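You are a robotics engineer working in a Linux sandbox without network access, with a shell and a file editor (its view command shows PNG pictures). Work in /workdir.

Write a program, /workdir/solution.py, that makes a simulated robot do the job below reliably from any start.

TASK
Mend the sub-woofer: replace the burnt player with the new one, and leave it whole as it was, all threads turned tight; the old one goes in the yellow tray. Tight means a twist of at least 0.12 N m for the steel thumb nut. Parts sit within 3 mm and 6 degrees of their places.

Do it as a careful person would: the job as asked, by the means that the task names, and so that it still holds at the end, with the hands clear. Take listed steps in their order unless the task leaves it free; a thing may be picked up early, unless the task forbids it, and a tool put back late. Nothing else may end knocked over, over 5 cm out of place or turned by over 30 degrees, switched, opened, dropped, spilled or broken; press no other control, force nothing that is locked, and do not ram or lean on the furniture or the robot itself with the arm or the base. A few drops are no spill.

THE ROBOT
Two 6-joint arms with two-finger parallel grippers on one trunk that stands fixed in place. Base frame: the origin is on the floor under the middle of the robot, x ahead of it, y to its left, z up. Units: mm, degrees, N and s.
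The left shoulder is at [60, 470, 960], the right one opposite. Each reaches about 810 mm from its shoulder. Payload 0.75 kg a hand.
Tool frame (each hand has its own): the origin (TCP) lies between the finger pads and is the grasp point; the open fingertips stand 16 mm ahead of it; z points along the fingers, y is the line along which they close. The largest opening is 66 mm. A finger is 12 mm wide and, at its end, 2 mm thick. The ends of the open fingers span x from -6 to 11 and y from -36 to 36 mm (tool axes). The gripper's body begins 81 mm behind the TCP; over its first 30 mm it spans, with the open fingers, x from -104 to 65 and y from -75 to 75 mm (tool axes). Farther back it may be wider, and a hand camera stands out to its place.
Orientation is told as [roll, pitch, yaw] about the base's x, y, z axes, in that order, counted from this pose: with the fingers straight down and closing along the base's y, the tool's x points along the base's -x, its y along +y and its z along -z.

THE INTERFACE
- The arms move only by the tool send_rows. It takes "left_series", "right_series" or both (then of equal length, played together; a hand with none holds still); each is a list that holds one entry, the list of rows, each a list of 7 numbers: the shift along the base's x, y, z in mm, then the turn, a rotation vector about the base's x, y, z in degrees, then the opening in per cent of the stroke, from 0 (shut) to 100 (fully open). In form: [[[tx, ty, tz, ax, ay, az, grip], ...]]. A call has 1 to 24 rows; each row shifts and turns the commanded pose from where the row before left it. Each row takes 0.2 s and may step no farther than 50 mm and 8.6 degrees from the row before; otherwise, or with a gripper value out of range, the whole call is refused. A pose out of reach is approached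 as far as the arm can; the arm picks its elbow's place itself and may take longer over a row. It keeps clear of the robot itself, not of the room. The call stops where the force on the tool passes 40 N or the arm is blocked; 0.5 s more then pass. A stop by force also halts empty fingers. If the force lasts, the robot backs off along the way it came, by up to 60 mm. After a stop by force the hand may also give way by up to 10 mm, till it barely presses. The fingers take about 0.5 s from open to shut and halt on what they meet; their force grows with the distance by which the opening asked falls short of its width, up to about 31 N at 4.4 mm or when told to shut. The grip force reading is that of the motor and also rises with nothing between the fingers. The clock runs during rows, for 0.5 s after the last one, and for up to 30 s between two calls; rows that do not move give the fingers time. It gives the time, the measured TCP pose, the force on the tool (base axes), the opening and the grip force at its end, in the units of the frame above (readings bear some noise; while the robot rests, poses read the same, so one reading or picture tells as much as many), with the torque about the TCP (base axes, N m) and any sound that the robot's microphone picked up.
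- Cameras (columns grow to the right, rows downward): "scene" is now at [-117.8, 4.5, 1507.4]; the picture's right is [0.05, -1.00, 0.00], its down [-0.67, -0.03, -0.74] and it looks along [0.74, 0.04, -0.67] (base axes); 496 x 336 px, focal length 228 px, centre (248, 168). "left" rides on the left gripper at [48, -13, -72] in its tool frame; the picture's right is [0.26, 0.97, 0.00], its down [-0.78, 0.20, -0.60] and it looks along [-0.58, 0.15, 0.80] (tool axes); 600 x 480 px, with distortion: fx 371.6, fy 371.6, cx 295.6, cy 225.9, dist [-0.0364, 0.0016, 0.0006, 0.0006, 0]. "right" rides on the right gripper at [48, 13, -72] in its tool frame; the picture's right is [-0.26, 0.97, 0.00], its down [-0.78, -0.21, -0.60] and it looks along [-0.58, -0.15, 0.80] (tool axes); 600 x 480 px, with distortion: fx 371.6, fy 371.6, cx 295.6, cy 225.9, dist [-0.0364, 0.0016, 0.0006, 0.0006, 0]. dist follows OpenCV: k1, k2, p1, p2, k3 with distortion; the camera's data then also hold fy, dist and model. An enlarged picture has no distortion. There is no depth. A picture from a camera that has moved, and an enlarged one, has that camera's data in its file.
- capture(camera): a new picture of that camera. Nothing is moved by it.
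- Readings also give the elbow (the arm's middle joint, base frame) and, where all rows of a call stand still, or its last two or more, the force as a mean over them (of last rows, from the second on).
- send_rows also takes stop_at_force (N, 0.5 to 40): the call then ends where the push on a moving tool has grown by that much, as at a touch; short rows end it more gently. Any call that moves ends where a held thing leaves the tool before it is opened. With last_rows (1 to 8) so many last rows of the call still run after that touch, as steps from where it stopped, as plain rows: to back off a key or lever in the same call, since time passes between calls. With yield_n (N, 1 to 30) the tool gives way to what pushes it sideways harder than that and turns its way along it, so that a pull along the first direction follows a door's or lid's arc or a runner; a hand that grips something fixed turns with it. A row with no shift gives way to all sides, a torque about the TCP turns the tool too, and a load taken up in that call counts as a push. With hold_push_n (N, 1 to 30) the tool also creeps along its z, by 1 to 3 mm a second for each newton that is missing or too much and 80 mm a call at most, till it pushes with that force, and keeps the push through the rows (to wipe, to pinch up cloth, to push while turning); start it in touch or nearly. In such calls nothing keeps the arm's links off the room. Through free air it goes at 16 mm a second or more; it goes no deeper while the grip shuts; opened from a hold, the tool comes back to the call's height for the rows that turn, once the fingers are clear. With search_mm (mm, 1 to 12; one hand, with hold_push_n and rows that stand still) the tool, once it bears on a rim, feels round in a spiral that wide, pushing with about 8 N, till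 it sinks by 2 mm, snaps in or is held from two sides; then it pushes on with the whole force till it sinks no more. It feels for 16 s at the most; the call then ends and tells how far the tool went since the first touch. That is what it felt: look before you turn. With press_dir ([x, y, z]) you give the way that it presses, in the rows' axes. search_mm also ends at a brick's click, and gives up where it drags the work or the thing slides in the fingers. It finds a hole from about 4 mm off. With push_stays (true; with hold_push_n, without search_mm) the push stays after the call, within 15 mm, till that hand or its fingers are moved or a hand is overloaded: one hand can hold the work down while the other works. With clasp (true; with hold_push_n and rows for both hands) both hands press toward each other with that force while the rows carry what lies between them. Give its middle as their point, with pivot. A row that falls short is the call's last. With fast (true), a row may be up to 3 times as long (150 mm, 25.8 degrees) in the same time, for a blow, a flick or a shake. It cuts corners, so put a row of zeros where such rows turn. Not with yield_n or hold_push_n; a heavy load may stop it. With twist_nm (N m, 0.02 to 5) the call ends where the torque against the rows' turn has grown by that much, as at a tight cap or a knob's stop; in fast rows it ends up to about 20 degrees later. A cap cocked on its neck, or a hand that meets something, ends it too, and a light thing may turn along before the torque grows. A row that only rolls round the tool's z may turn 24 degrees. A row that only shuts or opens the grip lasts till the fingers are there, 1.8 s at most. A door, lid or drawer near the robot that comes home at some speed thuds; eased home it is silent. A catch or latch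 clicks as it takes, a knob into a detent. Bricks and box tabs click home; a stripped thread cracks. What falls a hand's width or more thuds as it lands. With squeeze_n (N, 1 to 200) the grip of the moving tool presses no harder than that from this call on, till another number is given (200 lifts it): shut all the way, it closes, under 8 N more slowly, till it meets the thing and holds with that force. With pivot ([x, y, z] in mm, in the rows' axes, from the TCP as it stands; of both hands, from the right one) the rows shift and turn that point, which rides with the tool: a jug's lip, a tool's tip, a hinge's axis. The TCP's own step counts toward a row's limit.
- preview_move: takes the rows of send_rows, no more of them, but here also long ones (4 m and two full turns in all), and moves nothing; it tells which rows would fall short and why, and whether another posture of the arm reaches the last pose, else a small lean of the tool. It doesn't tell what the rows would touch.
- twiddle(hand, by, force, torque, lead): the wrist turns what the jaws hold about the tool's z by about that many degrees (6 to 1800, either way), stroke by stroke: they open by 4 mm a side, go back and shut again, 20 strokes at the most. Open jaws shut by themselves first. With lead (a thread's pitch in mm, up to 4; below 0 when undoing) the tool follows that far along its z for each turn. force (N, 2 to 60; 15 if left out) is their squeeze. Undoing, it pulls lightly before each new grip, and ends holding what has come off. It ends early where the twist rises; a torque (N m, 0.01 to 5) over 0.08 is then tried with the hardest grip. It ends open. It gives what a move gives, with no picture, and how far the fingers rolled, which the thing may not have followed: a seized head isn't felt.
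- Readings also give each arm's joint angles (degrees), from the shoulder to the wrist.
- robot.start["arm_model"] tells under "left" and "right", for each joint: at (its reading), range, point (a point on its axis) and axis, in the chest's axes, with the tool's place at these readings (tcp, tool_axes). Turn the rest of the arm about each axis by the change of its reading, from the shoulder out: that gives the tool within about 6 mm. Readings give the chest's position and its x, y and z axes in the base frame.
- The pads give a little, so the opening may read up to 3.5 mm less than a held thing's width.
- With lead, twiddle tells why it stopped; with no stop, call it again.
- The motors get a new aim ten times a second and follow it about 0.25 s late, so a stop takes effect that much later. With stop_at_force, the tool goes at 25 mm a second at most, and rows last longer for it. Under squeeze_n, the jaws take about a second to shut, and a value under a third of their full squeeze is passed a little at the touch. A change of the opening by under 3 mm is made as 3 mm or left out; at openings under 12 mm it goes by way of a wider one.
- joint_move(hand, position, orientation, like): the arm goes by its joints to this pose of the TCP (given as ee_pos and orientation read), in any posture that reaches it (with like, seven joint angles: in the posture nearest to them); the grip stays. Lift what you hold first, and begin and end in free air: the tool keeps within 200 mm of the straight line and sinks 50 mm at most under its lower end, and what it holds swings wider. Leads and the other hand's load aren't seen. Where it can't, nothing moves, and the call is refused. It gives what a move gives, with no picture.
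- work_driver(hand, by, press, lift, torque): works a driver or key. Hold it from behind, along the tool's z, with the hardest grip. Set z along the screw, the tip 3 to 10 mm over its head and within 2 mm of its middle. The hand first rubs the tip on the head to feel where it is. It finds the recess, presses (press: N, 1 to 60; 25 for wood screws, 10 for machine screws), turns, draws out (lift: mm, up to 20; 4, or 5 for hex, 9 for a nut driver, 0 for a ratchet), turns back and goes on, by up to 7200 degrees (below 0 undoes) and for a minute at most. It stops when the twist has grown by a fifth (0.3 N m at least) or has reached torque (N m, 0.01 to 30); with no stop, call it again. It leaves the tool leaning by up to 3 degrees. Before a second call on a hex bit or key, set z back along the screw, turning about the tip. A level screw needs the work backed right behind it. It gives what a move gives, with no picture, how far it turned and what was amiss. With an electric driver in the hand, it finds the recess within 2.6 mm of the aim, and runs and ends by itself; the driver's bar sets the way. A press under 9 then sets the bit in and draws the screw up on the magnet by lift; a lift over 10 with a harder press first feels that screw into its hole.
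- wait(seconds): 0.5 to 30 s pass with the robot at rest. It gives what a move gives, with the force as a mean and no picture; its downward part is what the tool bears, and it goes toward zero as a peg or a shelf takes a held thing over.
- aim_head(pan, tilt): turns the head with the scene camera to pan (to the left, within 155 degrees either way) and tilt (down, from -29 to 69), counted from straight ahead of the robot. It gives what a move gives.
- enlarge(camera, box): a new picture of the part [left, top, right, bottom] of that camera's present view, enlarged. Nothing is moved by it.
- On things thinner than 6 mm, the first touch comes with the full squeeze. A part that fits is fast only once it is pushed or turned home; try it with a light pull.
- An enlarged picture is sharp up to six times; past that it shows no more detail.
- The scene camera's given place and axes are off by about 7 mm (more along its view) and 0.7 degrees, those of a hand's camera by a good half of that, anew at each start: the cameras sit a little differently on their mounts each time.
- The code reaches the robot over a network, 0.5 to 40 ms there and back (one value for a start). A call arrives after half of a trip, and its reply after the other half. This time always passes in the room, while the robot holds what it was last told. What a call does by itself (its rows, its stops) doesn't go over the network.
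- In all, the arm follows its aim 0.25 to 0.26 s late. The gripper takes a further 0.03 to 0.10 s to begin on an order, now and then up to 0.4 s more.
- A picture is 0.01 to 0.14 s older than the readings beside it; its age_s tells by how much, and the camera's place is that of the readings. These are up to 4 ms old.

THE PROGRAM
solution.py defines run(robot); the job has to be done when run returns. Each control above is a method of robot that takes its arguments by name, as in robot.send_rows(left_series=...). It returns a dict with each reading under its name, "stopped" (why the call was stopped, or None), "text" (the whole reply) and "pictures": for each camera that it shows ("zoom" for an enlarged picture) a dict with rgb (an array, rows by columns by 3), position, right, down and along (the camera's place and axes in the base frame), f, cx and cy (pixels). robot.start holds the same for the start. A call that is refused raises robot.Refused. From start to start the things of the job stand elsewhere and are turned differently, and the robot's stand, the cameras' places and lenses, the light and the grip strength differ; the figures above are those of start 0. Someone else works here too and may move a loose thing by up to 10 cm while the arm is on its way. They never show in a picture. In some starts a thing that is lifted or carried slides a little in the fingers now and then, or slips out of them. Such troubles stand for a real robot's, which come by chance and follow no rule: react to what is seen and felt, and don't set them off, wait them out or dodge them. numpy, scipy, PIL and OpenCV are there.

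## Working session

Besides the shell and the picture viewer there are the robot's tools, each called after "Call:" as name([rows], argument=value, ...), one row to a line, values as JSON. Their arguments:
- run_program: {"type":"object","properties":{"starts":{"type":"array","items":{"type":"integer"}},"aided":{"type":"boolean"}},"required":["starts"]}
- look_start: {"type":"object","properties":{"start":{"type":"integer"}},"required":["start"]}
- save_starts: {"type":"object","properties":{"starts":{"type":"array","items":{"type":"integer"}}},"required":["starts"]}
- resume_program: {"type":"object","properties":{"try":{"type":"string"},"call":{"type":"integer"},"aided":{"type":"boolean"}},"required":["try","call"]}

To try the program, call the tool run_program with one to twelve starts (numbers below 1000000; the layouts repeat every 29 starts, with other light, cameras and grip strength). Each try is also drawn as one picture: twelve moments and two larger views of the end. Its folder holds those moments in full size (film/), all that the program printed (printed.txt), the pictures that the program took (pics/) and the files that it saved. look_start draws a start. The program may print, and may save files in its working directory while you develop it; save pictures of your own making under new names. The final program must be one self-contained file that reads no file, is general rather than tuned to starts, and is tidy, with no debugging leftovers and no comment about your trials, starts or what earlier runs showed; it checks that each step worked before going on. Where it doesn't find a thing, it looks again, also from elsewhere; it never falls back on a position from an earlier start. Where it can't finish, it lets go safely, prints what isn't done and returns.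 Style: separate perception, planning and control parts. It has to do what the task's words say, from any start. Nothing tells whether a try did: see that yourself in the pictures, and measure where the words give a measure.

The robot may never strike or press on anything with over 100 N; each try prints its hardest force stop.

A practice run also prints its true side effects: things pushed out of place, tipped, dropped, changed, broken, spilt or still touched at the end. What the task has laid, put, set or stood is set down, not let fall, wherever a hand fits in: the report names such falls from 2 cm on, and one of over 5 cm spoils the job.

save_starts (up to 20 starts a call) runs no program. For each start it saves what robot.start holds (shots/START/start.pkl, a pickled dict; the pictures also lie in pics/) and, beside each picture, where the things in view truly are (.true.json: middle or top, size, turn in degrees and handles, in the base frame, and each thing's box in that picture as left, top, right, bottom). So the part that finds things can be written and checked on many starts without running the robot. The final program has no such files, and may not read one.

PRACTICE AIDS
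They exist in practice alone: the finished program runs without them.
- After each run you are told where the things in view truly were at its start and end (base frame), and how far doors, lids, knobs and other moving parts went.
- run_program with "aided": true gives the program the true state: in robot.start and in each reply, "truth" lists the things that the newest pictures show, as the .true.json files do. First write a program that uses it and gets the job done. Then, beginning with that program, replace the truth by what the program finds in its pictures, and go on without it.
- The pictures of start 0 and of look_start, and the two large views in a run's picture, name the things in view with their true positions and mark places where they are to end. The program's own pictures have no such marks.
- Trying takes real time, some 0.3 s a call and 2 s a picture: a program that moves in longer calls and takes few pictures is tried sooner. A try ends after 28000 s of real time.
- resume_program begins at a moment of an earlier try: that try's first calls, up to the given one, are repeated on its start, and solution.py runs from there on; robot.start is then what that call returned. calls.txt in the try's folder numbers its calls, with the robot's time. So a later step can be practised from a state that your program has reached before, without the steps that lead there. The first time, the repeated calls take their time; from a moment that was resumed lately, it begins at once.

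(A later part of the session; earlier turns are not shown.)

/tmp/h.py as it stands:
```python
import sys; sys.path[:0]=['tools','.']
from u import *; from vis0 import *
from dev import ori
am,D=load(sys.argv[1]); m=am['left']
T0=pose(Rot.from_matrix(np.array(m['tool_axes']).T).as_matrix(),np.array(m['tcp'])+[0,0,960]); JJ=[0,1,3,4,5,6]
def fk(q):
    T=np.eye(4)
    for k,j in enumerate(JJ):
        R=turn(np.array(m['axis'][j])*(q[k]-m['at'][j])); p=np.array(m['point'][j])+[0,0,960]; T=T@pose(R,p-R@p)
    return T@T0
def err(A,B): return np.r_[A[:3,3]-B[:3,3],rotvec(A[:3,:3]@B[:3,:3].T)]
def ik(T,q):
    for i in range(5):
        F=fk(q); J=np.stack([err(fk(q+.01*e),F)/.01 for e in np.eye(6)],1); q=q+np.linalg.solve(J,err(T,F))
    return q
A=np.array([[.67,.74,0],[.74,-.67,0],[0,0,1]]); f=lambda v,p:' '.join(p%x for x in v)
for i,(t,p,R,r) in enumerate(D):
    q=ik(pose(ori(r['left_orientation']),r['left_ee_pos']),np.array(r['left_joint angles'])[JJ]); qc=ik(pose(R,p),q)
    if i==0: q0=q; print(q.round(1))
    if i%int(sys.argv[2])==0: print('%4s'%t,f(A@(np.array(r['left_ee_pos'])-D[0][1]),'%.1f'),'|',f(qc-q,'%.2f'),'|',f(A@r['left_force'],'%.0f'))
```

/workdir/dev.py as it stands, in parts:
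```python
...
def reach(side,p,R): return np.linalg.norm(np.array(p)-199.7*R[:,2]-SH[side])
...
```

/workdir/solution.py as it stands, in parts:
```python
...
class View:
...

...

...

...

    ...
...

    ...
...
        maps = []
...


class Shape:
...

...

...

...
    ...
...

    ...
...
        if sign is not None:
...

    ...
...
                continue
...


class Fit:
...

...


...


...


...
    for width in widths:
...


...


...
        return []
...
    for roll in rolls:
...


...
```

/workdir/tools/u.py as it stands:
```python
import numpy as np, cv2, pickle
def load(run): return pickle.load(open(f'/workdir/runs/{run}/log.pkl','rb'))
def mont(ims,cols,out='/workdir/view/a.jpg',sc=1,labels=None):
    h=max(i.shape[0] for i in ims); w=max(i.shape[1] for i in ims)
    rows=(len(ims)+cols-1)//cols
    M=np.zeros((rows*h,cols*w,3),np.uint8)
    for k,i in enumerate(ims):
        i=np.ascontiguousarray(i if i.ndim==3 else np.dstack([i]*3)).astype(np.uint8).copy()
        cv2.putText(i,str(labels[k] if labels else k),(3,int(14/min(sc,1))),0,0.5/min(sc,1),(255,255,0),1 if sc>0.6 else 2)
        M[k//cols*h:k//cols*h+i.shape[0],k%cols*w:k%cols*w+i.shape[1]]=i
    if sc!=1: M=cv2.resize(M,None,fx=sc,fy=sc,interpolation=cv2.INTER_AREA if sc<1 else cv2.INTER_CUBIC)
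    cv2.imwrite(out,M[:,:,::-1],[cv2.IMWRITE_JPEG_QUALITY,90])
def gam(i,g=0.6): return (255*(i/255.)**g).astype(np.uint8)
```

```bash
cd /workdir; python3 /tmp/h.py 009_start5 1
```

```text
[ 41.7  47.7  28.2   0.8 104.4   2.1]
  go 0.8 -0.3 1.0 | 0.38 -0.53 1.19 -0.84 -0.94 -0.03 | 0 -15 -4
wait 0.8 0.3 0.4 | 0.38 -0.84 1.66 -0.84 -1.10 0.07 | -1 -12 -3
wait 0.8 0.3 0.4 | 0.38 -1.06 2.09 -0.84 -1.40 0.06 | -0 -12 -4
wait 0.8 0.4 0.3 | 0.37 -1.09 2.12 -0.84 -1.41 0.06 | 1 -10 -2
zero 0.8 0.4 0.3 | 0.37 -1.09 2.12 -0.84 -1.41 0.06 | 1 -10 -1
zero 0.8 0.4 0.3 | 0.37 -1.09 2.12 -0.84 -1.41 0.06 | -0 -10 -2
zero 0.8 0.4 0.2 | 0.37 -1.07 2.07 -0.84 -1.37 0.06 | -1 -9 -2
  t+ 0.8 0.2 0.0 | 0.27 -0.95 1.79 -0.84 -1.22 -0.04 | -0 3 2
  t+ 0.7 0.3 0.0 | 0.16 -0.99 1.87 -0.84 -1.26 -0.05 | -0 -4 0
  t+ 1.7 0.4 -0.1 | 0.16 -1.01 1.89 -0.84 -1.26 -0.06 | -1 2 2
  t+ 2.7 -0.0 -0.7 | 0.16 -0.89 1.55 -0.84 -1.14 -0.05 | -0 3 3
  t+ 3.9 0.3 -0.8 | 0.18 -1.06 1.84 -0.84 -1.27 -0.03 | 0 4 2
  t+ 4.8 -0.0 -0.9 | 0.17 -0.84 1.42 -0.84 -1.06 -0.04 | 0 5 4
  t+ 5.9 0.1 -1.2 | 0.18 -0.88 1.43 -0.84 -1.03 -0.03 | -0 6 3
  t+ 6.9 -0.2 -1.4 | 0.19 -0.88 1.39 -0.84 -1.09 -0.02 | -1 7 4
  t+ 7.8 -0.3 -2.8 | 0.17 -0.82 1.00 -0.84 -0.87 -0.04 | -0 9 3
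  t- 7.8 -0.1 -2.8 | 0.28 -0.97 1.28 -0.84 -1.00 0.07 | -0 -6 -2
  t- 7.6 -0.3 -2.9 | 0.36 -0.86 1.06 -0.84 -0.88 0.15 | 1 4 2
  t- 7.4 -0.3 -2.9 | 0.45 -1.08 1.47 -0.84 -1.18 0.23 | 1 3 2
  t- 6.1 -0.3 -2.8 | 0.41 -1.09 1.51 -0.84 -1.20 0.20 | 0 -7 -4
  t- 5.7 -0.3 -2.8 | 0.47 -1.08 1.48 -0.84 -1.19 0.26 | -0 -5 -1
  t- 5.2 -0.2 -2.9 | 0.52 -1.09 1.49 -0.84 -1.18 0.31 | -0 -4 -0
  t- 3.5 -0.1 -2.8 | 0.46 -1.18 1.68 -0.85 -1.28 0.24 | -0 -11 -3
  t- 3.1 -0.1 -2.8 | 0.52 -0.94 1.23 -0.84 -0.97 0.31 | 0 -6 -2
  t- 1.5 0.0 -2.7 | 0.45 -1.25 1.84 -0.85 -1.36 0.23 | 0 -12 -4
  r+ 1.4 1.3 -0.1 | 0.44 -1.27 2.40 -0.84 -1.60 0.31 | -1 -15 -4
  r+ 1.4 1.3 -0.1 | 0.44 -0.63 1.17 -0.84 -1.02 0.31 | -0 -13 -5
  r+ 1.4 2.2 -0.2 | 0.44 -0.60 1.11 -0.85 -0.99 0.31 | -0 -14 -4
  r+ 1.6 3.4 -0.7 | 0.46 -1.04 1.87 -0.85 -1.41 0.30 | 1 -13 -4
  r+ 1.5 3.5 -0.7 | 0.45 -0.26 0.35 -0.85 -0.67 0.30 | -1 -12 -2
  r+ 1.4 5.9 0.4 | 0.43 -1.21 2.44 -0.86 -1.51 0.15 | 0 -7 -2
  r+ 1.4 5.4 0.2 | 0.43 -0.16 0.35 -0.86 -0.66 0.14 | 1 -11 -4
  r+ 1.5 6.4 0.3 | 0.45 0.36 -0.67 -0.87 -0.07 0.14 | 0 -6 -1
  r+ 1.4 6.4 -0.2 | 0.43 516.49 -1043.05 -0.91 526.11 0.13 | 0 -1 -0
  r- 1.2 6.7 -0.1 | 0.42 11.58 -23.41 -0.80 11.36 0.31 | -0 -2 1
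  r- 1.2 6.7 -0.2 | 0.42 2.06 -4.29 -0.89 1.76 0.05 | 0 -1 -0
  r- 0.4 6.7 -15.3 | 0.32 -4.53 5.83 -0.82 -3.38 0.03 | 0 11 -2
  r- 0.6 4.8 -15.7 | 0.37 -2.41 1.54 -0.91 -1.20 0.09 | -0 16 1
  r- 0.5 3.3 -15.9 | 0.37 -1.77 0.24 -0.90 -0.55 0.11 | 1 7 -2
  r- 0.4 3.0 -14.9 | 0.35 -2.22 1.30 -0.90 -1.06 0.10 | 0 19 3
  r- 0.6 2.3 -14.7 | 0.37 -2.41 1.70 -0.89 -1.26 0.13 | 1 20 3
  r- 0.6 1.2 -14.7 | 0.37 -2.30 1.47 -0.89 -1.15 0.14 | -1 19 3
  r- 0.5 0.6 -15.0 | 0.37 -2.43 1.65 -0.89 -1.20 0.14 | 0 20 3
  z+ 0.5 0.6 -14.1 | 0.36 -2.19 1.19 -0.88 -0.87 0.14 | -0 19 3
  z+ 0.3 0.4 -10.8 | 0.34 -2.18 1.61 -0.88 -1.21 0.11 | -0 -3 -4
  z+ 0.3 0.1 -10.5 | 0.34 -1.88 0.90 -0.88 -0.80 0.11 | -0 16 2
  z+ 0.3 0.1 -10.4 | 0.34 -1.73 0.44 -0.88 -0.48 0.11 | -1 11 -0
  z+ 0.4 -0.3 -10.3 | 0.36 -1.80 0.40 -0.89 -0.57 0.12 | 1 1 -3
  z+ 0.4 -0.4 -6.6 | 0.35 -1.68 0.71 -0.89 -0.80 0.11 | -0 -3 -4
  z+ 0.6 -0.1 -4.9 | 0.37 -1.78 1.04 -0.89 -0.93 0.11 | -0 -4 -4
  z+ 0.4 -0.1 -2.5 | 0.34 -1.59 0.96 -0.88 -0.84 0.08 | -1 -6 -4
  z+ 0.4 -0.2 -2.4 | 0.34 -1.28 0.17 -0.88 -0.37 0.09 | 0 3 -1
  z- 0.4 -0.1 -2.2 | 0.35 -1.61 1.05 -0.88 -0.91 0.09 | 1 -1 -2
  z- 0.4 -0.1 -2.0 | 0.34 -1.64 1.35 -0.88 -1.08 0.09 | -1 -5 -3
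  z- 0.5 -0.2 -1.6 | 0.36 -1.82 1.97 -0.88 -1.52 0.10 | 0 -1 -2
  z- 0.5 -0.2 -1.6 | 0.36 -1.74 2.00 -0.88 -1.54 0.11 | 1 6 1
  z- 0.4 0.0 -6.5 | 0.35 -1.87 1.48 -0.88 -1.19 0.11 | -0 15 4
  z- 0.4 0.0 -7.0 | 0.35 -1.95 1.73 -0.88 -1.35 0.11 | 0 11 1
  z- 0.7 -0.3 -11.2 | 0.38 -1.88 0.97 -0.89 -0.96 0.15 | 0 13 -0
  z- 0.6 -0.2 -10.8 | 0.38 -1.96 1.40 -0.88 -1.21 0.15 | -1 3 -1
  z- 0.6 0.2 -10.7 | 0.37 -1.95 1.58 -0.88 -1.21 0.15 | 1 17 3
  z5 0.6 -0.3 -18.6 | 0.37 -2.09 1.27 -0.89 -1.15 0.07 | -1 21 3
  z5 0.5 0.1 -24.5 | 0.36 -2.20 1.29 -0.88 -1.07 0.09 | -0 21 4
  z5 0.3 0.4 -29.7 | 0.35 -2.33 1.50 -0.88 -1.14 0.09 | 1 21 3
  z5 0.4 -0.2 -34.1 | 0.35 -2.12 1.22 -0.87 -1.07 0.11 | -1 21 3
  z5 0.3 -1.0 -39.6 | 0.34 -1.76 0.45 -0.87 -0.66 0.13 | 0 14 2
  z5 0.6 -0.2 -43.8 | 0.38 -2.04 1.12 -0.86 -0.96 0.18 | 0 19 2
```

```bash
cd /workdir; mkdir -p src
cat > src/a_geometry.py <<'E'
import cv2
import numpy as np
from scipy.spatial.transform import Rotation

# ======================================================================================
# Geometry: poses are 4 x 4 matrices, lengths are in mm and angles in degrees
# ======================================================================================

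UP = np.array([0., 0., 1.])
FINGERS_DOWN = np.diag([-1., 1., -1.])


def pose(rotation=None, place=(0, 0, 0)):
    T = np.eye(4)
    T[:3, 3] = place
    if rotation is not None:
        T[:3, :3] = rotation
    return T


def shift(x=0., y=0., z=0.):
    return pose(None, (x, y, z))


def turn(vector):
    return cv2.Rodrigues(np.radians(np.asarray(vector, float)))[0]


def spin(angle):
    return pose(turn(angle * UP))


def motion(six):
    return pose(turn(six[3:6]), six[:3])


def inv(T):
    return pose(T[:3, :3].T, -T[:3, :3].T @ T[:3, 3])


def apply(T, points):
    return np.asarray(points, float) @ T[:3, :3].T + T[:3, 3]


def rotvec(T):
    return Rotation.from_matrix(T[:3, :3]).as_rotvec(degrees=True)


def gap(goal, now):
    """The shift and the turn, in world axes, that take one pose to the other."""
    return np.r_[goal[:3, 3] - now[:3, 3], rotvec(goal[:3, :3] @ now[:3, :3].T)]


def moved(T, six):
    """The pose shifted, and turned about its own origin, in world axes."""
    return pose(turn(six[3:]) @ T[:3, :3], T[:3, 3] + six[:3])


def norm(vector):
    return float(np.linalg.norm(vector))


def unit(vectors):
    vectors = np.asarray(vectors, float)
    return vectors / np.maximum(np.linalg.norm(vectors, axis=-1, keepdims=True), 1e-9)


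def wrap(angle, period=360.):
    return (angle + period / 2) % period - period / 2


def heading(T):
    return float(np.degrees(np.arctan2(T[1, 0], T[0, 0])))


def tilt(T):
    return float(np.degrees(np.arccos(np.clip(T[2, 2], -1, 1))))


def level(T):
    return shift(*T[:3, 3]) @ spin(heading(T))


E
cat > src/b_vision.py <<'E'
# ======================================================================================
# Perception: fitting edge models to pictures
# ======================================================================================

class View:
    """A picture with its camera. `read` is the camera's pose as told, `pose` as believed."""

    def __init__(self, picture):
        self.rgb = np.ascontiguousarray(picture["rgb"], np.uint8)
        self.height, self.width = self.rgb.shape[:2]
        self.focal = np.array([picture["f"], picture.get("fy", picture["f"])], float)
        self.centre = np.array([picture["cx"], picture["cy"]], float) - .5
        self.dist = np.array(picture.get("dist", np.zeros(5)), float)
        axes = np.column_stack([picture["right"], picture["down"], picture["along"]])
        self.read = pose(Rotation.from_matrix(axes).as_matrix(), picture["position"])
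        self.pose = self.read
        self.screens = []  # (shape, pose in the camera) of things that hide others
        self._gradients = {}

    def project(self, points):
        """Pixels of points that are given in the camera's frame."""
        flat = points[..., :2] / np.maximum(points[..., 2:], 1.)
        x, y = flat[..., 0], flat[..., 1]
        r2 = np.minimum(x * x + y * y, 3.)
        k1, k2, p1, p2, k3 = self.dist
        k = 1 + r2 * (k1 + r2 * (k2 + r2 * k3))
        return np.stack([x * k + 2 * p1 * x * y + p2 * (r2 + 2 * x * x),
                         y * k + p1 * (r2 + 2 * y * y) + 2 * p2 * x * y], -1) * self.focal + self.centre

    def pixels(self, points):
        """Pixels of points that are given in the world."""
        return self.project(apply(inv(self.pose), points))

    def rays(self, pixels):
        matrix = np.array([[self.focal[0], 0, self.centre[0]], [0, self.focal[1], self.centre[1]], [0, 0, 1]])
        flat = cv2.undistortPoints(np.asarray(pixels, float).reshape(-1, 1, 2), matrix, self.dist)
        return unit(np.c_[flat.reshape(-1, 2), np.ones(len(flat))])

    def inside(self, pixels, border=3):
        return (pixels > border).all(-1) & (pixels < np.array([self.width, self.height]) - 1 - border).all(-1)

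    def screened(self, points):
        """Which points (camera frame) lie behind a known thing."""
        hidden = np.zeros(len(points), bool)
        for shape, T in self.screens:
            back = inv(T)
            hidden |= shape.hides(apply(back, points), back[:3, 3])
        return hidden

    def gradients(self, blur):
        if blur not in self._gradients:
            smooth = cv2.GaussianBlur(self.rgb.astype(np.float32), (0, 0), blur)
            self._gradients[blur] = (cv2.Sobel(smooth, -1, 1, 0, scale=1 / 8),
                                     cv2.Sobel(smooth, -1, 0, 1, scale=1 / 8))
        return self._gradients[blur]

    def edge_maps(self, cell):
        """Coarse maps of edge strength: 16 by the way to the bright side, then 8 for either side."""
        gx, gy = self.gradients(1.1)
        channel = (gx * gx + gy * gy).argmax(-1)[..., None]
        gx, gy = (np.take_along_axis(g, channel, -1)[..., 0] for g in (gx, gy))
        power, angle = gx * gx + gy * gy, np.arctan2(gy, gx)
        maps = []
        for sector in range(16):
            along = np.maximum(np.cos(angle - np.float32(sector * np.pi / 8)), 0)
            strength = cv2.dilate(power / (power + 16) * along ** 8, np.ones((cell | 1, cell | 1)))
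            maps.append(cv2.GaussianBlur(strength, (0, 0), .6 * cell)[::cell, ::cell])
        return np.array(maps + [np.maximum(maps[k], maps[k + 8]) for k in range(8)])


class Shape:
    """A rigid thing: sampled edges, and the solids that can hide edges.

    An edge's sign is +1 where the inside of an outline is the brighter side, -1 where it is
    the darker one, and 0 where that depends on the light or the background."""

    def __init__(self, step):
        self.step = step
        self.points, self.tangents, self.signs = np.zeros((0, 3)), np.zeros((0, 3)), np.zeros(0)
        self.hulls, self.posts, self.flanks = [], [], []

    def _add(self, points, tangents, sign):
        self.points = np.r_[self.points, points]
        self.tangents = np.r_[self.tangents, tangents]
        self.signs = np.r_[self.signs, np.broadcast_to(sign, len(points))]

    def line(self, start, end, sign=0):
        start, end = np.array(start, float), np.array(end, float)
        count = max(1, int(norm(end - start) / self.step))
        self._add(start + np.outer((np.arange(count) + .5) / count, end - start),
                  np.tile(unit(end - start), (count, 1)), sign)

    def rect(self, x0, x1, y0, y1, z, sign=0):
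        corners = [(x0, y0, z), (x1, y0, z), (x1, y1, z), (x0, y1, z)]
        for k in range(4):
            self.line(corners[k - 1], corners[k], sign)

    def circle(self, x, y, z, radius, sign=0):
        angles = np.linspace(0, 2 * np.pi, max(12, int(2 * np.pi * radius / self.step)), endpoint=False)
        cos, sin = np.cos(angles), np.sin(angles)
        self._add(np.c_[x + radius * cos, y + radius * sin, z + 0 * cos], np.c_[-sin, cos, 0 * cos], sign)

    def hull(self, normals, offsets):
        """A convex solid: all points p with normals @ p <= offsets."""
        self.hulls.append((np.array(normals, float), np.array(offsets, float) - .15))

    def block(self, x0, x1, y0, y1, z0, z1):
        self.hull(np.r_[np.eye(3), -np.eye(3)], [x1, y1, z1, -x0, -y0, -z0])

    def post(self, x, y, z0, z1, radius, sign=None):
        """An upright cylinder; given a sign, its two flanks count as edges."""
        self.posts.append((x, y, z0 + .15, z1 - .15, radius - .15))
        if sign is not None:
            self.flanks.append((x, y, z0, z1, radius, sign))

    def join(self, other, place):
        x, y, z = place
        self._add(other.points + place, other.tangents, other.signs)
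        self.hulls += [(normals, offsets + normals @ place) for normals, offsets in other.hulls]
        self.posts += [tuple(np.add(post, (x, y, z, z, 0))) for post in other.posts]
        self.flanks += [tuple(np.add(flank, (x, y, z, z, 0, 0))) for flank in other.flanks]
        return self

    def hides(self, points, eye):
        way = eye - points + 1e-7
        hidden = np.zeros(len(points), bool)
        for normals, offsets in self.hulls:
            speed = way @ normals.T
            when = (offsets - points @ normals.T) / speed
            hidden |= np.where(speed < 0, when, 0).max(1, initial=0) < np.where(speed > 0, when, 1).min(1, initial=1)
        for x, y, z0, z1, radius in self.posts:
            off = points[:, :2] - (x, y)
            a, b = (way[:, :2] ** 2).sum(1), (off * way[:, :2]).sum(1)
            root = np.sqrt(np.maximum(b * b - a * ((off * off).sum(1) - radius ** 2), 0))
            low, high = (z0 - points[:, 2]) / way[:, 2], (z1 - points[:, 2]) / way[:, 2]
            enter = np.maximum(np.maximum((-b - root) / a, np.minimum(low, high)), 0)
            hidden |= enter < np.minimum(np.minimum((-b + root) / a, np.maximum(low, high)), 1)
        return hidden

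    def edges(self, eye):
        """Points, tangents and signs of the edges that can be seen from the eye."""
        points, tangents, signs = [self.points], [self.tangents], [self.signs]
        for x, y, z0, z1, radius, sign in self.flanks:
            away = eye[:2] - (x, y)
            if norm(away) < 1.3 * radius:
                continue
            count = max(2, int(1.5 * (z1 - z0) / self.step))
            heights = z0 + (z1 - z0) * (np.arange(count) + .5) / count
            for side in (-1, 1):
                angle = np.arctan2(away[1], away[0]) + side * np.arccos(radius / norm(away))
                points.append(np.outer(heights, UP) + (x + radius * np.cos(angle), y + radius * np.sin(angle), 0))
                tangents.append(np.tile(side * UP, (count, 1)))
                signs.append(np.full(count, sign))
        points, tangents, signs = map(np.concatenate, (points, tangents, signs))
        free = ~self.hides(points, eye)
        return points[free], tangents[free], signs[free]


class Fit:
    """A shape's pose in a camera, with how much of its outline the picture bears out."""

    def __init__(self, T, weights, covariance):
        self.T, self.covariance = T, covariance
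        self.support = float(np.sum(weights))
        self.share = self.support / max(len(weights), 1)
        self.merit = self.support / (len(weights) + 20)


def outline(view, shape, T):
    """The visible edge points of a shape at T: places in the camera, pixels, normals, signs."""
    points, tangents, signs = shape.edges(inv(T)[:3, 3])
    points, tangents = apply(T, points), tangents @ T[:3, :3].T
    pixels = view.project(points)
    along = unit(view.project(points + .1 * tangents) - pixels)
    keep = (points[:, 2] > 15) & view.inside(pixels) & ~view.screened(points)
    return points[keep], pixels[keep], np.c_[along[:, 1], -along[:, 0]][keep], signs[keep]


def nearest_edges(view, pixels, normals, signs, width):
    """For each edge point: how far along its normal the picture's edge lies, and a weight."""
    span, step = np.ceil(2.5 * width) + 1, .5 if width < 3 else 1.
    offsets = np.arange(-span, span + .1, step)
    at = (pixels[:, None] + offsets[None, :, None] * normals[:, None]).astype(np.float32)
    gx, gy = (cv2.remap(g, at[..., 0], at[..., 1], cv2.INTER_CUBIC) for g in view.gradients(.8))
    nx, ny = normals[:, 0, None, None], normals[:, 1, None, None]
    across = gx * nx + gy * ny
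    size = np.sqrt((across ** 2).mean(-1))
    parallel = np.sqrt(((gy * nx - gx * ny) ** 2).mean(-1)) < .5 * size + .5
    valid = (parallel & (across.sum(-1) * signs[:, None] >= 0))[:, 1:-1]
    before, here, after = size[:, :-2], size[:, 1:-1], size[:, 2:]
    peak = valid & (here > before) & (here >= after) & (here > 1.5)
    distance = offsets[1:-1] + step * np.clip(
        .5 * (before - after) / np.minimum(before - 2 * here + after, -1e-6), -.5, .5)
    weight = peak * here ** 2 / (here ** 2 + 12.) * np.exp(-.5 * (distance / width) ** 2)
    best = np.arange(len(pixels)), (weight * np.sqrt(here)).argmax(1)
    return distance[best], weight[best]


def refine(view, shape, prior, frame, spread, start=None, widths=(6, 4, 3, 2, 1.5, 1, 1, 1)):
    """Fits a shape's pose in the camera. `spread` is the doubt about the prior pose: three
    shifts and three turns along the axes of `frame`, which is given in the camera too."""
    T = prior if start is None else start
    stiffness, back = np.asarray(spread, float) ** -2, inv(frame)
    for width in widths:
        points, pixels, normals, signs = outline(view, shape, T)
        if len(points) < 8:
            return Fit(T, [], np.diag(1 / stiffness))
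        distance, weight = nearest_edges(view, pixels, normals, signs, width)
        change = back @ T @ inv(prior) @ frame
        state = gap(change, np.eye(4))
        slope = np.stack([((view.project(points + .05 * frame[:3, k]) - pixels) * normals).sum(1) / .05
                          for k in range(3)], 1)
        jacobian = np.c_[slope, np.radians(np.cross(apply(back, points) - state[:3], slope))]
        trust = weight / (.35 * width ** 2 * max(1, weight.sum() / 60))
        information = jacobian.T @ (jacobian * trust[:, None]) + np.diag(stiffness)
        step = np.linalg.solve(information, jacobian.T @ (trust * distance) - stiffness * state)
        T = frame @ moved(change, step) @ back @ prior
    return Fit(T, weight, np.linalg.inv(information))


def sectors(normals, signs):
    """The index into View.edge_maps for each edge point."""
    normals = normals * np.where(signs < 0, -1, 1)[..., None]
    sector = np.round(np.arctan2(normals[..., 1], normals[..., 0]) * 8 / np.pi).astype(int) % 16
    return np.where(signs == 0, 16 + sector % 8, sector)


def thinned(count, most):
    return np.linspace(0, count - 1, min(count, most)).astype(int)


def swivel_guesses(view, shape, T, reach, rolls=(-5, 0, 5), keep=8, cell=3):
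    """Poses of a shape that suit the picture if the camera looks up to `reach` pixels astray."""
    _, pixels, normals, signs = outline(view, shape, T)
    if len(pixels) < 8:
        return []
    some = thinned(len(pixels), 300)
    pixels, normals, signs = pixels[some], normals[some], signs[some]
    cells, spare = int(reach / cell) + 1, 30
    maps = np.pad(view.edge_maps(cell), [(0, 0)] + [(cells + spare,) * 2] * 2, constant_values=.15)
    middle, peaks = pixels.mean(0), []
    for roll in rolls:
        R = turn(roll * UP)[:2, :2]
        corners = np.round(((pixels - middle) @ R.T + middle) / cell).astype(int) + spare
        score = sum(maps[k, y:y + 2 * cells + 1, x:x + 2 * cells + 1]
                    for k, (x, y) in zip(sectors(normals @ R.T, signs), corners))
        peaks += [(score[y, x], roll, (x - cells) * cell, (y - cells) * cell)
                  for y, x in np.argwhere(score >= cv2.dilate(score, np.ones((5, 5))))]
    guesses = []
    for _, roll, dx, dy in sorted(peaks, reverse=True)[:keep]:
        old, new = view.rays([middle, middle + (dx, dy)])
        guesses.append(pose(turn(np.degrees(np.cross(old, new))) @ turn(roll * old)) @ T)
    return guesses


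E
cat > src/c_shapes.py <<'E'
# ======================================================================================
# Perception: the parts
# ======================================================================================
TIP = 16.
PANEL_TOP = 142.
KNOB_SEATS = [(-76., 38., 143.), (-40., 38., 143.), (-4., 38., 143.)]


def finger_shape(opening, grown=0.):
    shape = Shape(.8)
    for side in (-1, 1):
        y = opening / 2 - .09
        front, rear, outer = np.array([[7.2, side * y, TIP], [-2.6, side * y, TIP - .19], [7.2, side * (y + 2.06), TIP]])
        for start, end in ((rear, rear + 40 * np.array([-.358, side * .1, -1])), (front, rear),
                           (outer + 30 * np.array([.202, side * .438, -1]), outer)):
            inset = .5 * unit(end - start)
            shape.line(start + inset, end - inset, -side)
        normals = np.array([[0, 0, 1], [1, 0, .202], [-1, 0, .358], [0, -side, -.1], [0, side, .438], [0, 0, -1]])
        shape.hull(normals, (normals * [front, front, rear, front, outer, -80 * UP]).sum(1) + grown)
        y0, y1 = sorted((side * (y + 4), side * (y + 30)))
        shape.block(0, 28, y0, y1, -70, -36)
    return shape


def panel_shape(knobs=(-76,-40,-4)):
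    s=Shape(2.5); s.rect(-105,105,-75,75,142)
    for y in (12,5,-2,-9): s.rect(-90,0,y-2.5,y,142,-1)
    s.rect(-67.5,7.5,-50.5,-25.5,142,-1)
    s.circle(62,0,150,29); s.circle(62,0,150,24.5); s.post(62,0,142,150,29)
    for x in knobs: s.post(x,38,142,158,9.3); s.circle(x,38,158,9)
    return s


E
cat > src/e_model.py <<'E'
# ======================================================================================
# Estimation: where the hands truly are
# ======================================================================================

class Kinematics:
    """One arm as its motors read it. Joint vectors leave out the seventh, fixed joint."""
    MOVING = [0, 1, 3, 4, 5, 6]

    def __init__(self, start, side):
        model = start["arm_model"][side]
        chest = pose(np.array(start["chest axes"], float).T, start["chest position"])
        self.home = np.array(model["at"])[self.MOVING]
        self.limits = np.array(model["range"])[self.MOVING]
        self.axes = unit(np.array(model["axis"])[self.MOVING] @ chest[:3, :3].T)
        self.points = apply(chest, np.array(model["point"])[self.MOVING])
        self.tool = chest @ pose(Rotation.from_matrix(np.array(model["tool_axes"]).T).as_matrix(), model["tcp"])
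        self.shoulder, elbow, wrist = self.points[[1, 2, 4]]
        self.hand_length = norm(self.tool[:3, 3] - wrist)
        self.full_reach = norm(elbow - self.shoulder) + norm(wrist - elbow)

    def chain(self, joints):
        """The tool's pose, and each joint's axis and a point on it."""
        T, axes, points = np.eye(4), [], []
        for axis, point, angle in zip(self.axes, self.points, joints - self.home):
            axes.append(T[:3, :3] @ axis)
            points.append(apply(T, point))
            R = turn(axis * angle)
            T = T @ pose(R, point - R @ point)
        return T @ self.tool, np.array(axes), np.array(points)

    def jacobian(self, joints):
        tool, axes, points = self.chain(joints)
        return np.r_[np.radians(np.cross(axes, tool[:3, 3] - points)).T, axes.T]

    def solve(self, goal, joints):
        for _ in range(40):
            error = gap(goal, self.chain(joints)[0])
            if norm(error) < .01:
                break
            J = self.jacobian(joints)
            step = np.linalg.solve(J.T @ J + 1e-3 * np.eye(6), J.T @ error)
            joints = joints + step / max(1, np.abs(step).max() / 12)
        return joints

    def slack(self, tool):
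        """How much farther from the shoulder the wrist could still go."""
        return self.full_reach - norm(tool[:3, 3] - self.hand_length * tool[:3, 2] - self.shoulder)

    def outward(self, place):
        return unit(np.r_[np.asarray(place)[:2] - self.shoulder[:2], 0])


class Calibration:
    """A Kalman filter over both arms' errors and the sub-woofer's place, fed by the hand cameras.

    For each arm: six joint offsets, three sags under gravity, the foot's and the camera's mount.
    For the sub-woofer: x, y, z and heading."""
    ARM_SPREAD = np.r_[1.2, 1, 1.2, 3, 3, 3, .5, .5, .5, 1.5, 1.5, 2, .2, .2, .1, .4, .4, .4, .15, .15, .15]
    NOISE = np.r_[.25, .25, .25, .07, .07, .07]

    def __init__(self, arms, box):
        size = len(self.ARM_SPREAD)
        self.arms = arms
        self.part = {"left": slice(0, size), "right": slice(size, 2 * size)}
        self.state = np.r_[np.zeros(2 * size), box[:3, 3], heading(box)]
        self.covariance = np.diag(np.r_[self.ARM_SPREAD, self.ARM_SPREAD, 15, 15, 15, 3] ** 2)
        self.mounts = {}

    def box(self, state=None):
        x, y, z, angle = (self.state if state is None else state)[-4:]
        return shift(x, y, z) @ spin(angle)

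    def doubt_box(self, distance, angle):
        self.covariance[-4:, -4:] += np.diag(np.square([distance, distance, 0, angle]))

    def tool(self, side, read, joints, state=None):
        """The true pose of a tool that reads as given."""
        errors, arm = (self.state if state is None else state)[self.part[side]], self.arms[side]
        plain, axes, points = arm.chain(joints)
        hand_middle = apply(plain, (0, 0, -100))
        lever = np.einsum("ij,ij->i", np.cross(hand_middle - points, -UP), axes)
        offsets = errors[:6].copy()
        offsets[1:5] += errors[[6, 7, 8, 8]] * lever[1:5] / (500, 300, 100, 100)
        foot = shift(*arm.shoulder)
        return foot @ motion(errors[9:15]) @ inv(foot) @ arm.chain(joints + offsets)[0] @ inv(plain) @ read

    def mount(self, side, state=None):
        return motion((self.state if state is None else state)[self.part[side]][15:]) @ self.mounts[side]

    def innovation(self, side, read, joints, fit, frame, state):
        """How the seen box differs from the expected one, the slope of that, and its covariance."""
        def error(values):
            camera = self.tool(side, read, joints, values) @ self.mount(side, values)
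            return gap(inv(frame) @ fit.T @ inv(self.box(values)) @ camera @ frame, np.eye(4))

        residual, slope = error(state), np.zeros((6, len(state)))
        for k in np.r_[np.arange(len(state))[self.part[side]], -4:0]:
            nudged = state.copy()
            nudged[k] += .01
            slope[:, k] = (residual - error(nudged)) / .01
        return residual, slope, slope @ self.covariance @ slope.T + fit.covariance + np.diag(self.NOISE ** 2)

    def surprise(self, *sighting):
        residual, _, covariance = self.innovation(*sighting, self.state)
        return float(np.sqrt(residual @ np.linalg.solve(covariance, residual)))

    def learn(self, *sighting):
        state = self.state
        for _ in range(2):
            residual, slope, covariance = self.innovation(*sighting, state)
            gain = self.covariance @ slope.T @ np.linalg.inv(covariance)
            state = self.state + gain @ (residual + slope @ (state - self.state))
        self.state = state
        self.covariance -= gain @ covariance @ gain.T


E
cat > src/g_hand.py <<'E'
# ======================================================================================
# Control: one hand
# ======================================================================================

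class Hand:
    STROKE = 66.
    PLAY = np.array([.13, .25, .3, .1, .15, .05])  # how far each joint's aim leads it, by friction

    def __init__(self, robot, side, calibration):
        self.robot, self.side, self.calibration = robot, side, calibration
        self.arm = calibration.arms[side]
        self.take(robot.start)
        self.grip = 100.
        self.play = np.zeros(6)
        self.sag = 0.

    def take(self, reply):
        self.reply = reply
        angles = reply[self.side + "_orientation"]
        self.read = pose(Rotation.from_euler("xyz", angles, degrees=True).as_matrix() @ FINGERS_DOWN,
                         reply[self.side + "_ee_pos"])
        self.joints = np.array(reply[self.side + "_joint angles"], float)[Kinematics.MOVING]
        self.opening = float(reply[self.side + "_grip_width"])
        self.force = np.array(reply[self.side + "_force"], float)
        self.torque = np.array(reply[self.side + "_torque"], float)
        return reply

    @property
    def tool(self):
        return self.calibration.tool(self.side, self.read, self.joints)

    def reading_for(self, goal):
        read, joints = goal, self.joints
        for _ in range(3):
            joints = self.arm.solve(read, joints)
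            read = read @ inv(self.calibration.tool(self.side, read, joints)) @ goal
        return read

    def look(self, box=None):
        if box is None:
            reply = self.robot.capture(camera=self.side); picture = reply["pictures"][self.side]
        else:
            reply = self.robot.enlarge(camera=self.side, box=[int(v) for v in box]); picture = reply["pictures"]["zoom"]
        view = View(picture)
        view.picture = picture; view.truth = reply.get('truth')
        self.read = view.read @ inv(self.told_mount)
        mount = self.calibration.mount(self.side)
        view.pose = self.tool @ mount
        view.screens.append((finger_shape(self.opening, .7), inv(mount)))
        return view

    def send(self, steps, **options):
        rows = [[float(v) for v in step] + [self.grip] for step in steps]
        before = self.joints
        for first in range(0, len(rows), 24):
            self.take(self.robot.send_rows(**{self.side + "_series": [rows[first:first + 24]]}, **options))
            if self.reply["stopped"]:
                self.sag = 8.
                break
        total = np.sum(steps, 0)
        if norm(total) > 25:
            self.play = np.clip(self.joints - before, -self.PLAY, self.PLAY)
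        else:
            went = self.joints - before
            J = self.arm.jacobian(self.joints)
            asked = np.linalg.solve(J.T @ J + 1e-2 * np.eye(6), J.T @ total)
            self.play = np.where(np.abs(went) > .15, np.sign(went) * self.PLAY, np.clip(self.play + asked, -self.PLAY, self.PLAY))
        return self.reply["stopped"]

    def nudge(self, six, pace=30., rest=0, **options):
        six = np.r_[six, np.zeros(6 - len(six))]
        six[2] += self.sag; self.sag = 0.
        count = int(max(1, np.ceil(norm(six[:3]) / pace), np.ceil(norm(six[3:]) / 8.4)))
        return self.send([six / count] * count + [np.zeros(6)] * rest, **options)

    def go(self, goal, **options):
        return self.nudge(gap(self.reading_for(goal), self.read), **options)

    def settle(self, goal, across=.35, along=1.5, angle=.5, tries=12):
        for n in range(tries):
            error = gap(goal, self.tool)
            if VERB: print('   settle', n, error.round(1))
            if norm(error[:2]) < across and abs(error[2]) < along and norm(error[3:]) < angle:
                return True
            if abs(error[2]) < along * .6:
                error[2] = 0
            J = self.arm.jacobian(self.joints)
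            wanted = np.linalg.solve(J.T @ J + 1e-2 * np.eye(6), J.T @ error)
            matters = np.clip(np.abs(wanted) / (.025, .1, .15, .1, .1, .1), 0, 1) ** 2
            self.nudge(.85 * error + .7 * J @ (matters * (np.sign(wanted) * self.PLAY - self.play)), pace=5, rest=1)
        return False

    def set_grip(self, opening, rest=0, **options):
        self.grip = float(np.clip(100 * opening / self.STROKE, 0, 100))
        self.nudge(np.zeros(6), rest=rest, **options)


E
cat > exp/common.py <<'E'
import pickle
VERB=False
LOG=[]
def rec(v,tag,h=None):
    LOG.append(dict(tag=tag,pic=v.picture,pose=v.pose,truth=v.truth,box=h.calibration.box(),tool=h.tool,mount=h.calibration.mount(h.side),opening=h.opening,side=h.side)); return v
def dump(): pickle.dump(LOG,open('log.pkl','wb'))
def extra(r): return [l for l in r['text'].split('\n') if not l.startswith(('left','right','time','chest','head'))]
def show(h,t=''):
    T=inv(h.calibration.box())@h.tool
    print(t,'t',h.reply['time'],'tip',apply(T,(0,0,16)).round(1),'F',h.force,'T',h.torque,'w',h.opening,h.reply[h.side+'_grasp_force'],*extra(h.reply))
def tru(v,*names):
    for t in v.truth or []:
        if 'centre' in t and any(n in t['name'] for n in names): print('   ',t['name'],t['centre'],t.get('size'),t.get('yaw'),t.get('tilt'),t.get('foot_top_z'))
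def down(yaw): return turn(yaw*UP)@FINGERS_DOWN
def sight(h,shape,wide=False,v=None):
    v=v or h.look(); cal=h.calibration; T0=inv(v.pose)@cal.box(); F=inv(cal.mount(h.side))
    starts=[T0]+(swivel_guesses(v,shape,T0,70) if wide else [])
    fit=max((refine(v,shape,T0,F,[20]*3+[6]*3,T) for T in starts),key=lambda f:f.merit)
    a=(h.side,h.read,h.joints,fit,F); r=cal.innovation(*a,cal.state)[0]
    if VERB or fit.share<.5: print('sight %.2f %d'%(fit.share,fit.support),r.round(1),'%.1f'%cal.surprise(*a))
    if fit.share>.5: cal.learn(*a)
    v.pose=h.tool@cal.mount(h.side); v.fit=fit
    return v
def setup(robot,sides=('left',)):
    B=[t for t in robot.start['truth'] if t['name']=='sub-woofer face panel'][0]['centre']
    cal=Calibration({s:Kinematics(robot.start,s) for s in ('left','right')},shift(B[0],B[1],740)); H={}
    for s,sg in (('left',1),('right',-1)):
        h=H[s]=Hand(robot,s,cal); h.told_mount=inv(h.arm.tool)@View(robot.start['pictures'][s]).read; cal.mounts[s]=h.told_mount
        h.go(pose(down(0),(230,350*sg,1080)))
    for s in sides:
        h=H[s]; sg=1 if s=='left' else -1; c=apply(cal.box(),(0,0,142)); out=h.arm.outward(c); az=np.degrees(np.arctan2(out[1],out[0]))
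        for k,(yaw,ln,d) in enumerate(((0,0,280),(55,5,230),(-55,5,230),(0,25,190),(0,0,170))):
            while True:
                R=turn(ln*np.cross(out,UP))@down(az+yaw); T=pose(R,c-R@(unit([-.45,.15*sg,.88])*d+h.told_mount[:3,3]))
                if h.arm.slack(T)>25: break
                ln+=3
            h.go(T,rest=3)
            if k==0:
                M=inv(h.told_mount)
                for w,wd in ((66,(15,12,8,6,4,3,2,1,1,1)),(36,(3,2,1,1))):
                    h.set_grip(w,rest=1); v=h.look(); v.screens=[]; f=refine(v,finger_shape(h.opening),inv(h.told_mount),np.eye(4),[4,4,4,.5,.5,.5],M,wd); M=f.T
                    if VERB: print('fingers',round(f.share,2),gap(inv(M),h.told_mount).round(2))
                cal.mounts[s]=inv(M); h.set_grip(66,rest=1)
            sight(h,panel_shape(),k<3)
        if VERB: print(cal.state[cal.part[s]].round(1),cal.state[-4:].round(1))
        if len(sides)>1: h.nudge([0,0,50]); h.go(pose(down(0),(230,350*sg,1080)))
    return cal,H['left'],H['right']
def save_state(cal,*hands):
    d=dict(state=cal.state,cov=cal.covariance,mounts=cal.mounts,arms={s:a.__dict__ for s,a in cal.arms.items()},hands={h.side:(h.told_mount,h.grip) for h in hands})
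    pickle.dump(d,open('state.pkl','wb'))
def load_state(robot):
    d=pickle.loads(STATE); arms={}
    for s in d['arms']: arms[s]=Kinematics.__new__(Kinematics); arms[s].__dict__=d['arms'][s]
    cal=Calibration(arms,np.eye(4)); cal.state,cal.covariance,cal.mounts=d['state'],d['cov'],d['mounts']; H=[]
    for s in ('left','right'): h=Hand(robot,s,cal); h.told_mount,h.grip=d['hands'][s]; H.append(h)
    return cal,*H
def tipat(cal,p,yaw,x=0): return cal.box()@pose(down(yaw),p)@shift(-x,0,-16)
E
cat > mk.sh <<'E'
#!/bin/bash
cd /workdir; cat src/*.py exp/common.py $1 > solution.py
if [ -n "$2" ]; then python3 -c "print('STATE=',open('runs/$2/state.pkl','rb').read())" >> solution.py; fi
python3 -m py_compile solution.py
E
chmod +x mk.sh
cat > exp/e5.py <<'E'
def run(robot):
    global VERB
    VERB=True
    cal,L,R=setup(robot)
    left=[-76,-40,-4]
    for i,x in enumerate((-76,-40,-4)):
        L.grip=55.
        L.go(tipat(cal,(x,38,190),0,2)); L.go(tipat(cal,(x,38,168),0,2),pace=8,rest=2); sight(L,panel_shape(left))
        L.settle(tipat(cal,(x,38,148),0,2)); rec(L.look(),'pre',L); VERB=False
        L.set_grip(0,rest=2); show(L,'shut'); rec(L.look(),'shut',L)
        for k in range(9):
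            L.nudge([0,0,6],pace=3)
            if i==0 or k%3==2: show(L,'pull')
        v=rec(L.look(),'held',L); tru(v,'knob','small'); left.remove(x)
        rec(L.look([200,60,400,220]),'heldz',L)
        p=(-120+40*i,190)
        L.go(tipat(cal,(*p,200),-90,2)); L.go(tipat(cal,(*p,25),-90,2)); L.settle(tipat(cal,(*p,12),-90,2),1,3)
        L.nudge([0,0,-14],pace=2); show(L,'down'); L.set_grip(36); L.nudge([0,0,35],pace=8); rec(L.look(),'laid',L)
        L.go(tipat(cal,(*p,200),-90,2))
    save_state(cal,L,R); dump()
E
./mk.sh exp/e5.py
```

```text
(no output)
```

Call:
run_program(starts=[3], aided=true)

```text
start 3: the program ran to its end; ended at 117 s after 109 calls; force stops 0; side effects: none; picture: runs/010_start3/film.png
truly, at the start (base frame, mm): new player middle [504.0, 4.0, 756.0], turned -113.0 degrees; clamp frame middle [365.0, 112.0, 861.0], turned -90.0 degrees; sub-woofer face panel middle [395.0, 150.0, 870.0], turned -90.0 degrees; black control knob middle [319.0, 188.0, 890.0], turned -90.0 degrees; black control knob middle [355.0, 188.0, 890.0], turned -90.0 degrees; black control knob middle [391.0, 188.0, 890.0], turned -90.0 degrees; burnt player middle [365.0, 112.0, 866.0], turned -90.0 degrees; yellow tray top [325.0, -16.0, 744.0], turned -100.0 degrees; small sub-woofer middle [395.0, 150.0, 817.0], turned -90.0 degrees; yellow tray middle [325.0, -16.0, 751.0], turned -100.0 degrees; rear right speaker middle [475.0, 525.0, 792.0], turned -90.0 degrees; sub-woofer leaflet middle [702.0, 342.0, 873.0], turned -89.0 degrees; front right speaker middle [475.0, 620.0, 792.0], turned -90.0 degrees
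truly, at the end (base frame, mm): new player middle [504.0, 4.0, 756.0], turned -113.0 degrees; sub-woofer face panel middle [393.0, 152.0, 870.0], turned -90.0 degrees; black control knob middle [276.0, 341.0, 747.0], turned 179.0 degrees; black control knob middle [314.0, 343.0, 747.0], turned 180.0 degrees; black control knob middle [351.0, 344.0, 747.0], turned 163.0 degrees; burnt player middle [363.0, 114.0, 866.0], turned -90.0 degrees; yellow tray top [325.0, -16.0, 744.0], turned -100.0 degrees; small sub-woofer middle [393.0, 152.0, 817.0], turned -90.0 degrees; rear right speaker middle [475.0, 525.0, 792.0], turned -90.0 degrees; front right speaker middle [475.0, 620.0, 792.0], turned -90.0 degrees; sub-woofer leaflet middle [702.0, 342.0, 873.0], turned -89.0 degrees; yellow tray middle [325.0, -16.0, 751.0], turned -100.0 degrees; yellow audio lead middle [282.0, 703.0, 742.0]; red audio lead middle [355.0, 715.0, 743.0]
11 -0.02] w 17.1 30.3
pull t 37.1 tip [-77.3  40.9 169.2] F [ 0.4 -0.8 -4.7] T [-0.15 -0.1  -0.01] w 17.1 30.5
pull t 38.1 tip [-77.2  40.9 175.5] F [ 1.  -1.3 -3.8] T [-0.15 -0.11  0.01] w 17.1 31.2
pull t 39.0 tip [-77.1  40.4 181. ] F [ 1.3 -0.9 -3.5] T [-0.14 -0.1   0.03] w 17.1 31.0
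pull t 39.9 tip [-77.2  40.9 187.6] F [ 0.9 -1.2 -4.9] T [-0.16 -0.11 -0.02] w 17.1 31.4
pull t 40.8 tip [-77.   40.2 193.5] F [ 1.9 -1.6 -5.2] T [-0.13 -0.1   0.01] w 17.1 30.7
    black control knob [316.0, 191.0, 936.0] [18.0, 18.0, 15.0] -90.0 1 [929.0, 944.0]
    black control knob [354.0, 189.0, 890.0] [18.0, 18.0, 15.0] -90.0 0 [883.0, 898.0]
    black control knob [390.0, 189.0, 890.0] [18.0, 18.0, 15.0] -90.0 0 [883.0, 898.0]
    small sub-woofer [394.0, 151.0, 817.0] [150.0, 210.0, 154.0] -90.0 0 [740.0, 894.0]
down t 49.8 tip [-117.   188.6    2.5] F [-10.    8.9  33.2] T [-1.24  0.13 -0.13] w 17.1 30.7
shut t 64.5 tip [-38.1  38.  146.9] F [-2.7  2.8 -0.6] T [-0.06 -0.08  0.04] w 17.1 30.7
pull t 67.3 tip [-39.8  39.6 158.4] F [ 0.7 -0.3 -4. ] T [-0.16 -0.14  0.01] w 17.1 31.0
pull t 70.0 tip [-38.6  38.5 176.4] F [ 1.5 -2.1 -4.7] T [-0.11 -0.1  -0.02] w 17.1 30.7
pull t 72.8 tip [-37.5  37.5 194. ] F [ 0.3 -0.6 -5.1] T [-0.09 -0.13 -0.02] w 17.1 30.7
    black control knob [276.0, 341.0, 747.0] [18.0, 18.0, 15.0] 179.0 0 [740.0, 755.0]
    black control knob [355.0, 189.0, 938.0] [18.0, 18.0, 15.0] -91.0 1 [930.0, 945.0]
    black control knob [389.0, 190.0, 890.0] [18.0, 18.0, 15.0] -90.0 0 [883.0, 898.0]
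    small sub-woofer [393.0, 152.0, 817.0] [150.0, 210.0, 154.0] -90.0 0 [740.0, 894.0]
down t 80.9 tip [-78.  189.2   4.1] F [-6.4  5.4 21.8] T [-0.78  0.33 -0.08] w 17.1 31.0
shut t 95.1 tip [ -2.   38.1 147.6] F [0.5 1.2 3.2] T [ 0.08  0.23 -0.04] w 17.1 31.0
pull t 97.9 tip [ -2.5  38.  156.6] F [ 0.6  0.1 -5. ] T [-0.11 -0.17 -0.02] w 17.1 30.9
pull t 100.6 tip [ -2.3  37.7 172.3] F [ 1.4 -0.9 -3.8] T [-0.08 -0.16 -0.01] w 17.1 30.8
pull t 103.3 tip [ -1.9  37.3 190.6] F [-0.2 -0.4 -4.3] T [-0.08 -0.22 -0.01] w 16.8 30.5
    black control knob [276.0, 341.0, 747.0] [18.0, 18.0, 15.0] 179.0 0 [740.0, 755.0]
    black control knob [314.0, 343.0, 747.0] [18.0, 18.0, 15.0] 180.0 0 [740.0, 755.0]
    black control knob [389.0, 189.0, 933.0] [18.0, 18.0, 15.0] -107.0 1 [926.0, 941.0]
    small sub-woofer [393.0, 152.0, 817.0] [150.0, 210.0, 154.0] -90.0 0 [740.0, 894.0]
down t 113.3 tip [-39.1 190.1   4.9] F [-9.3  8.4 22.4] T [-1.15  0.03 -0.11] w 16.8 31.0
```

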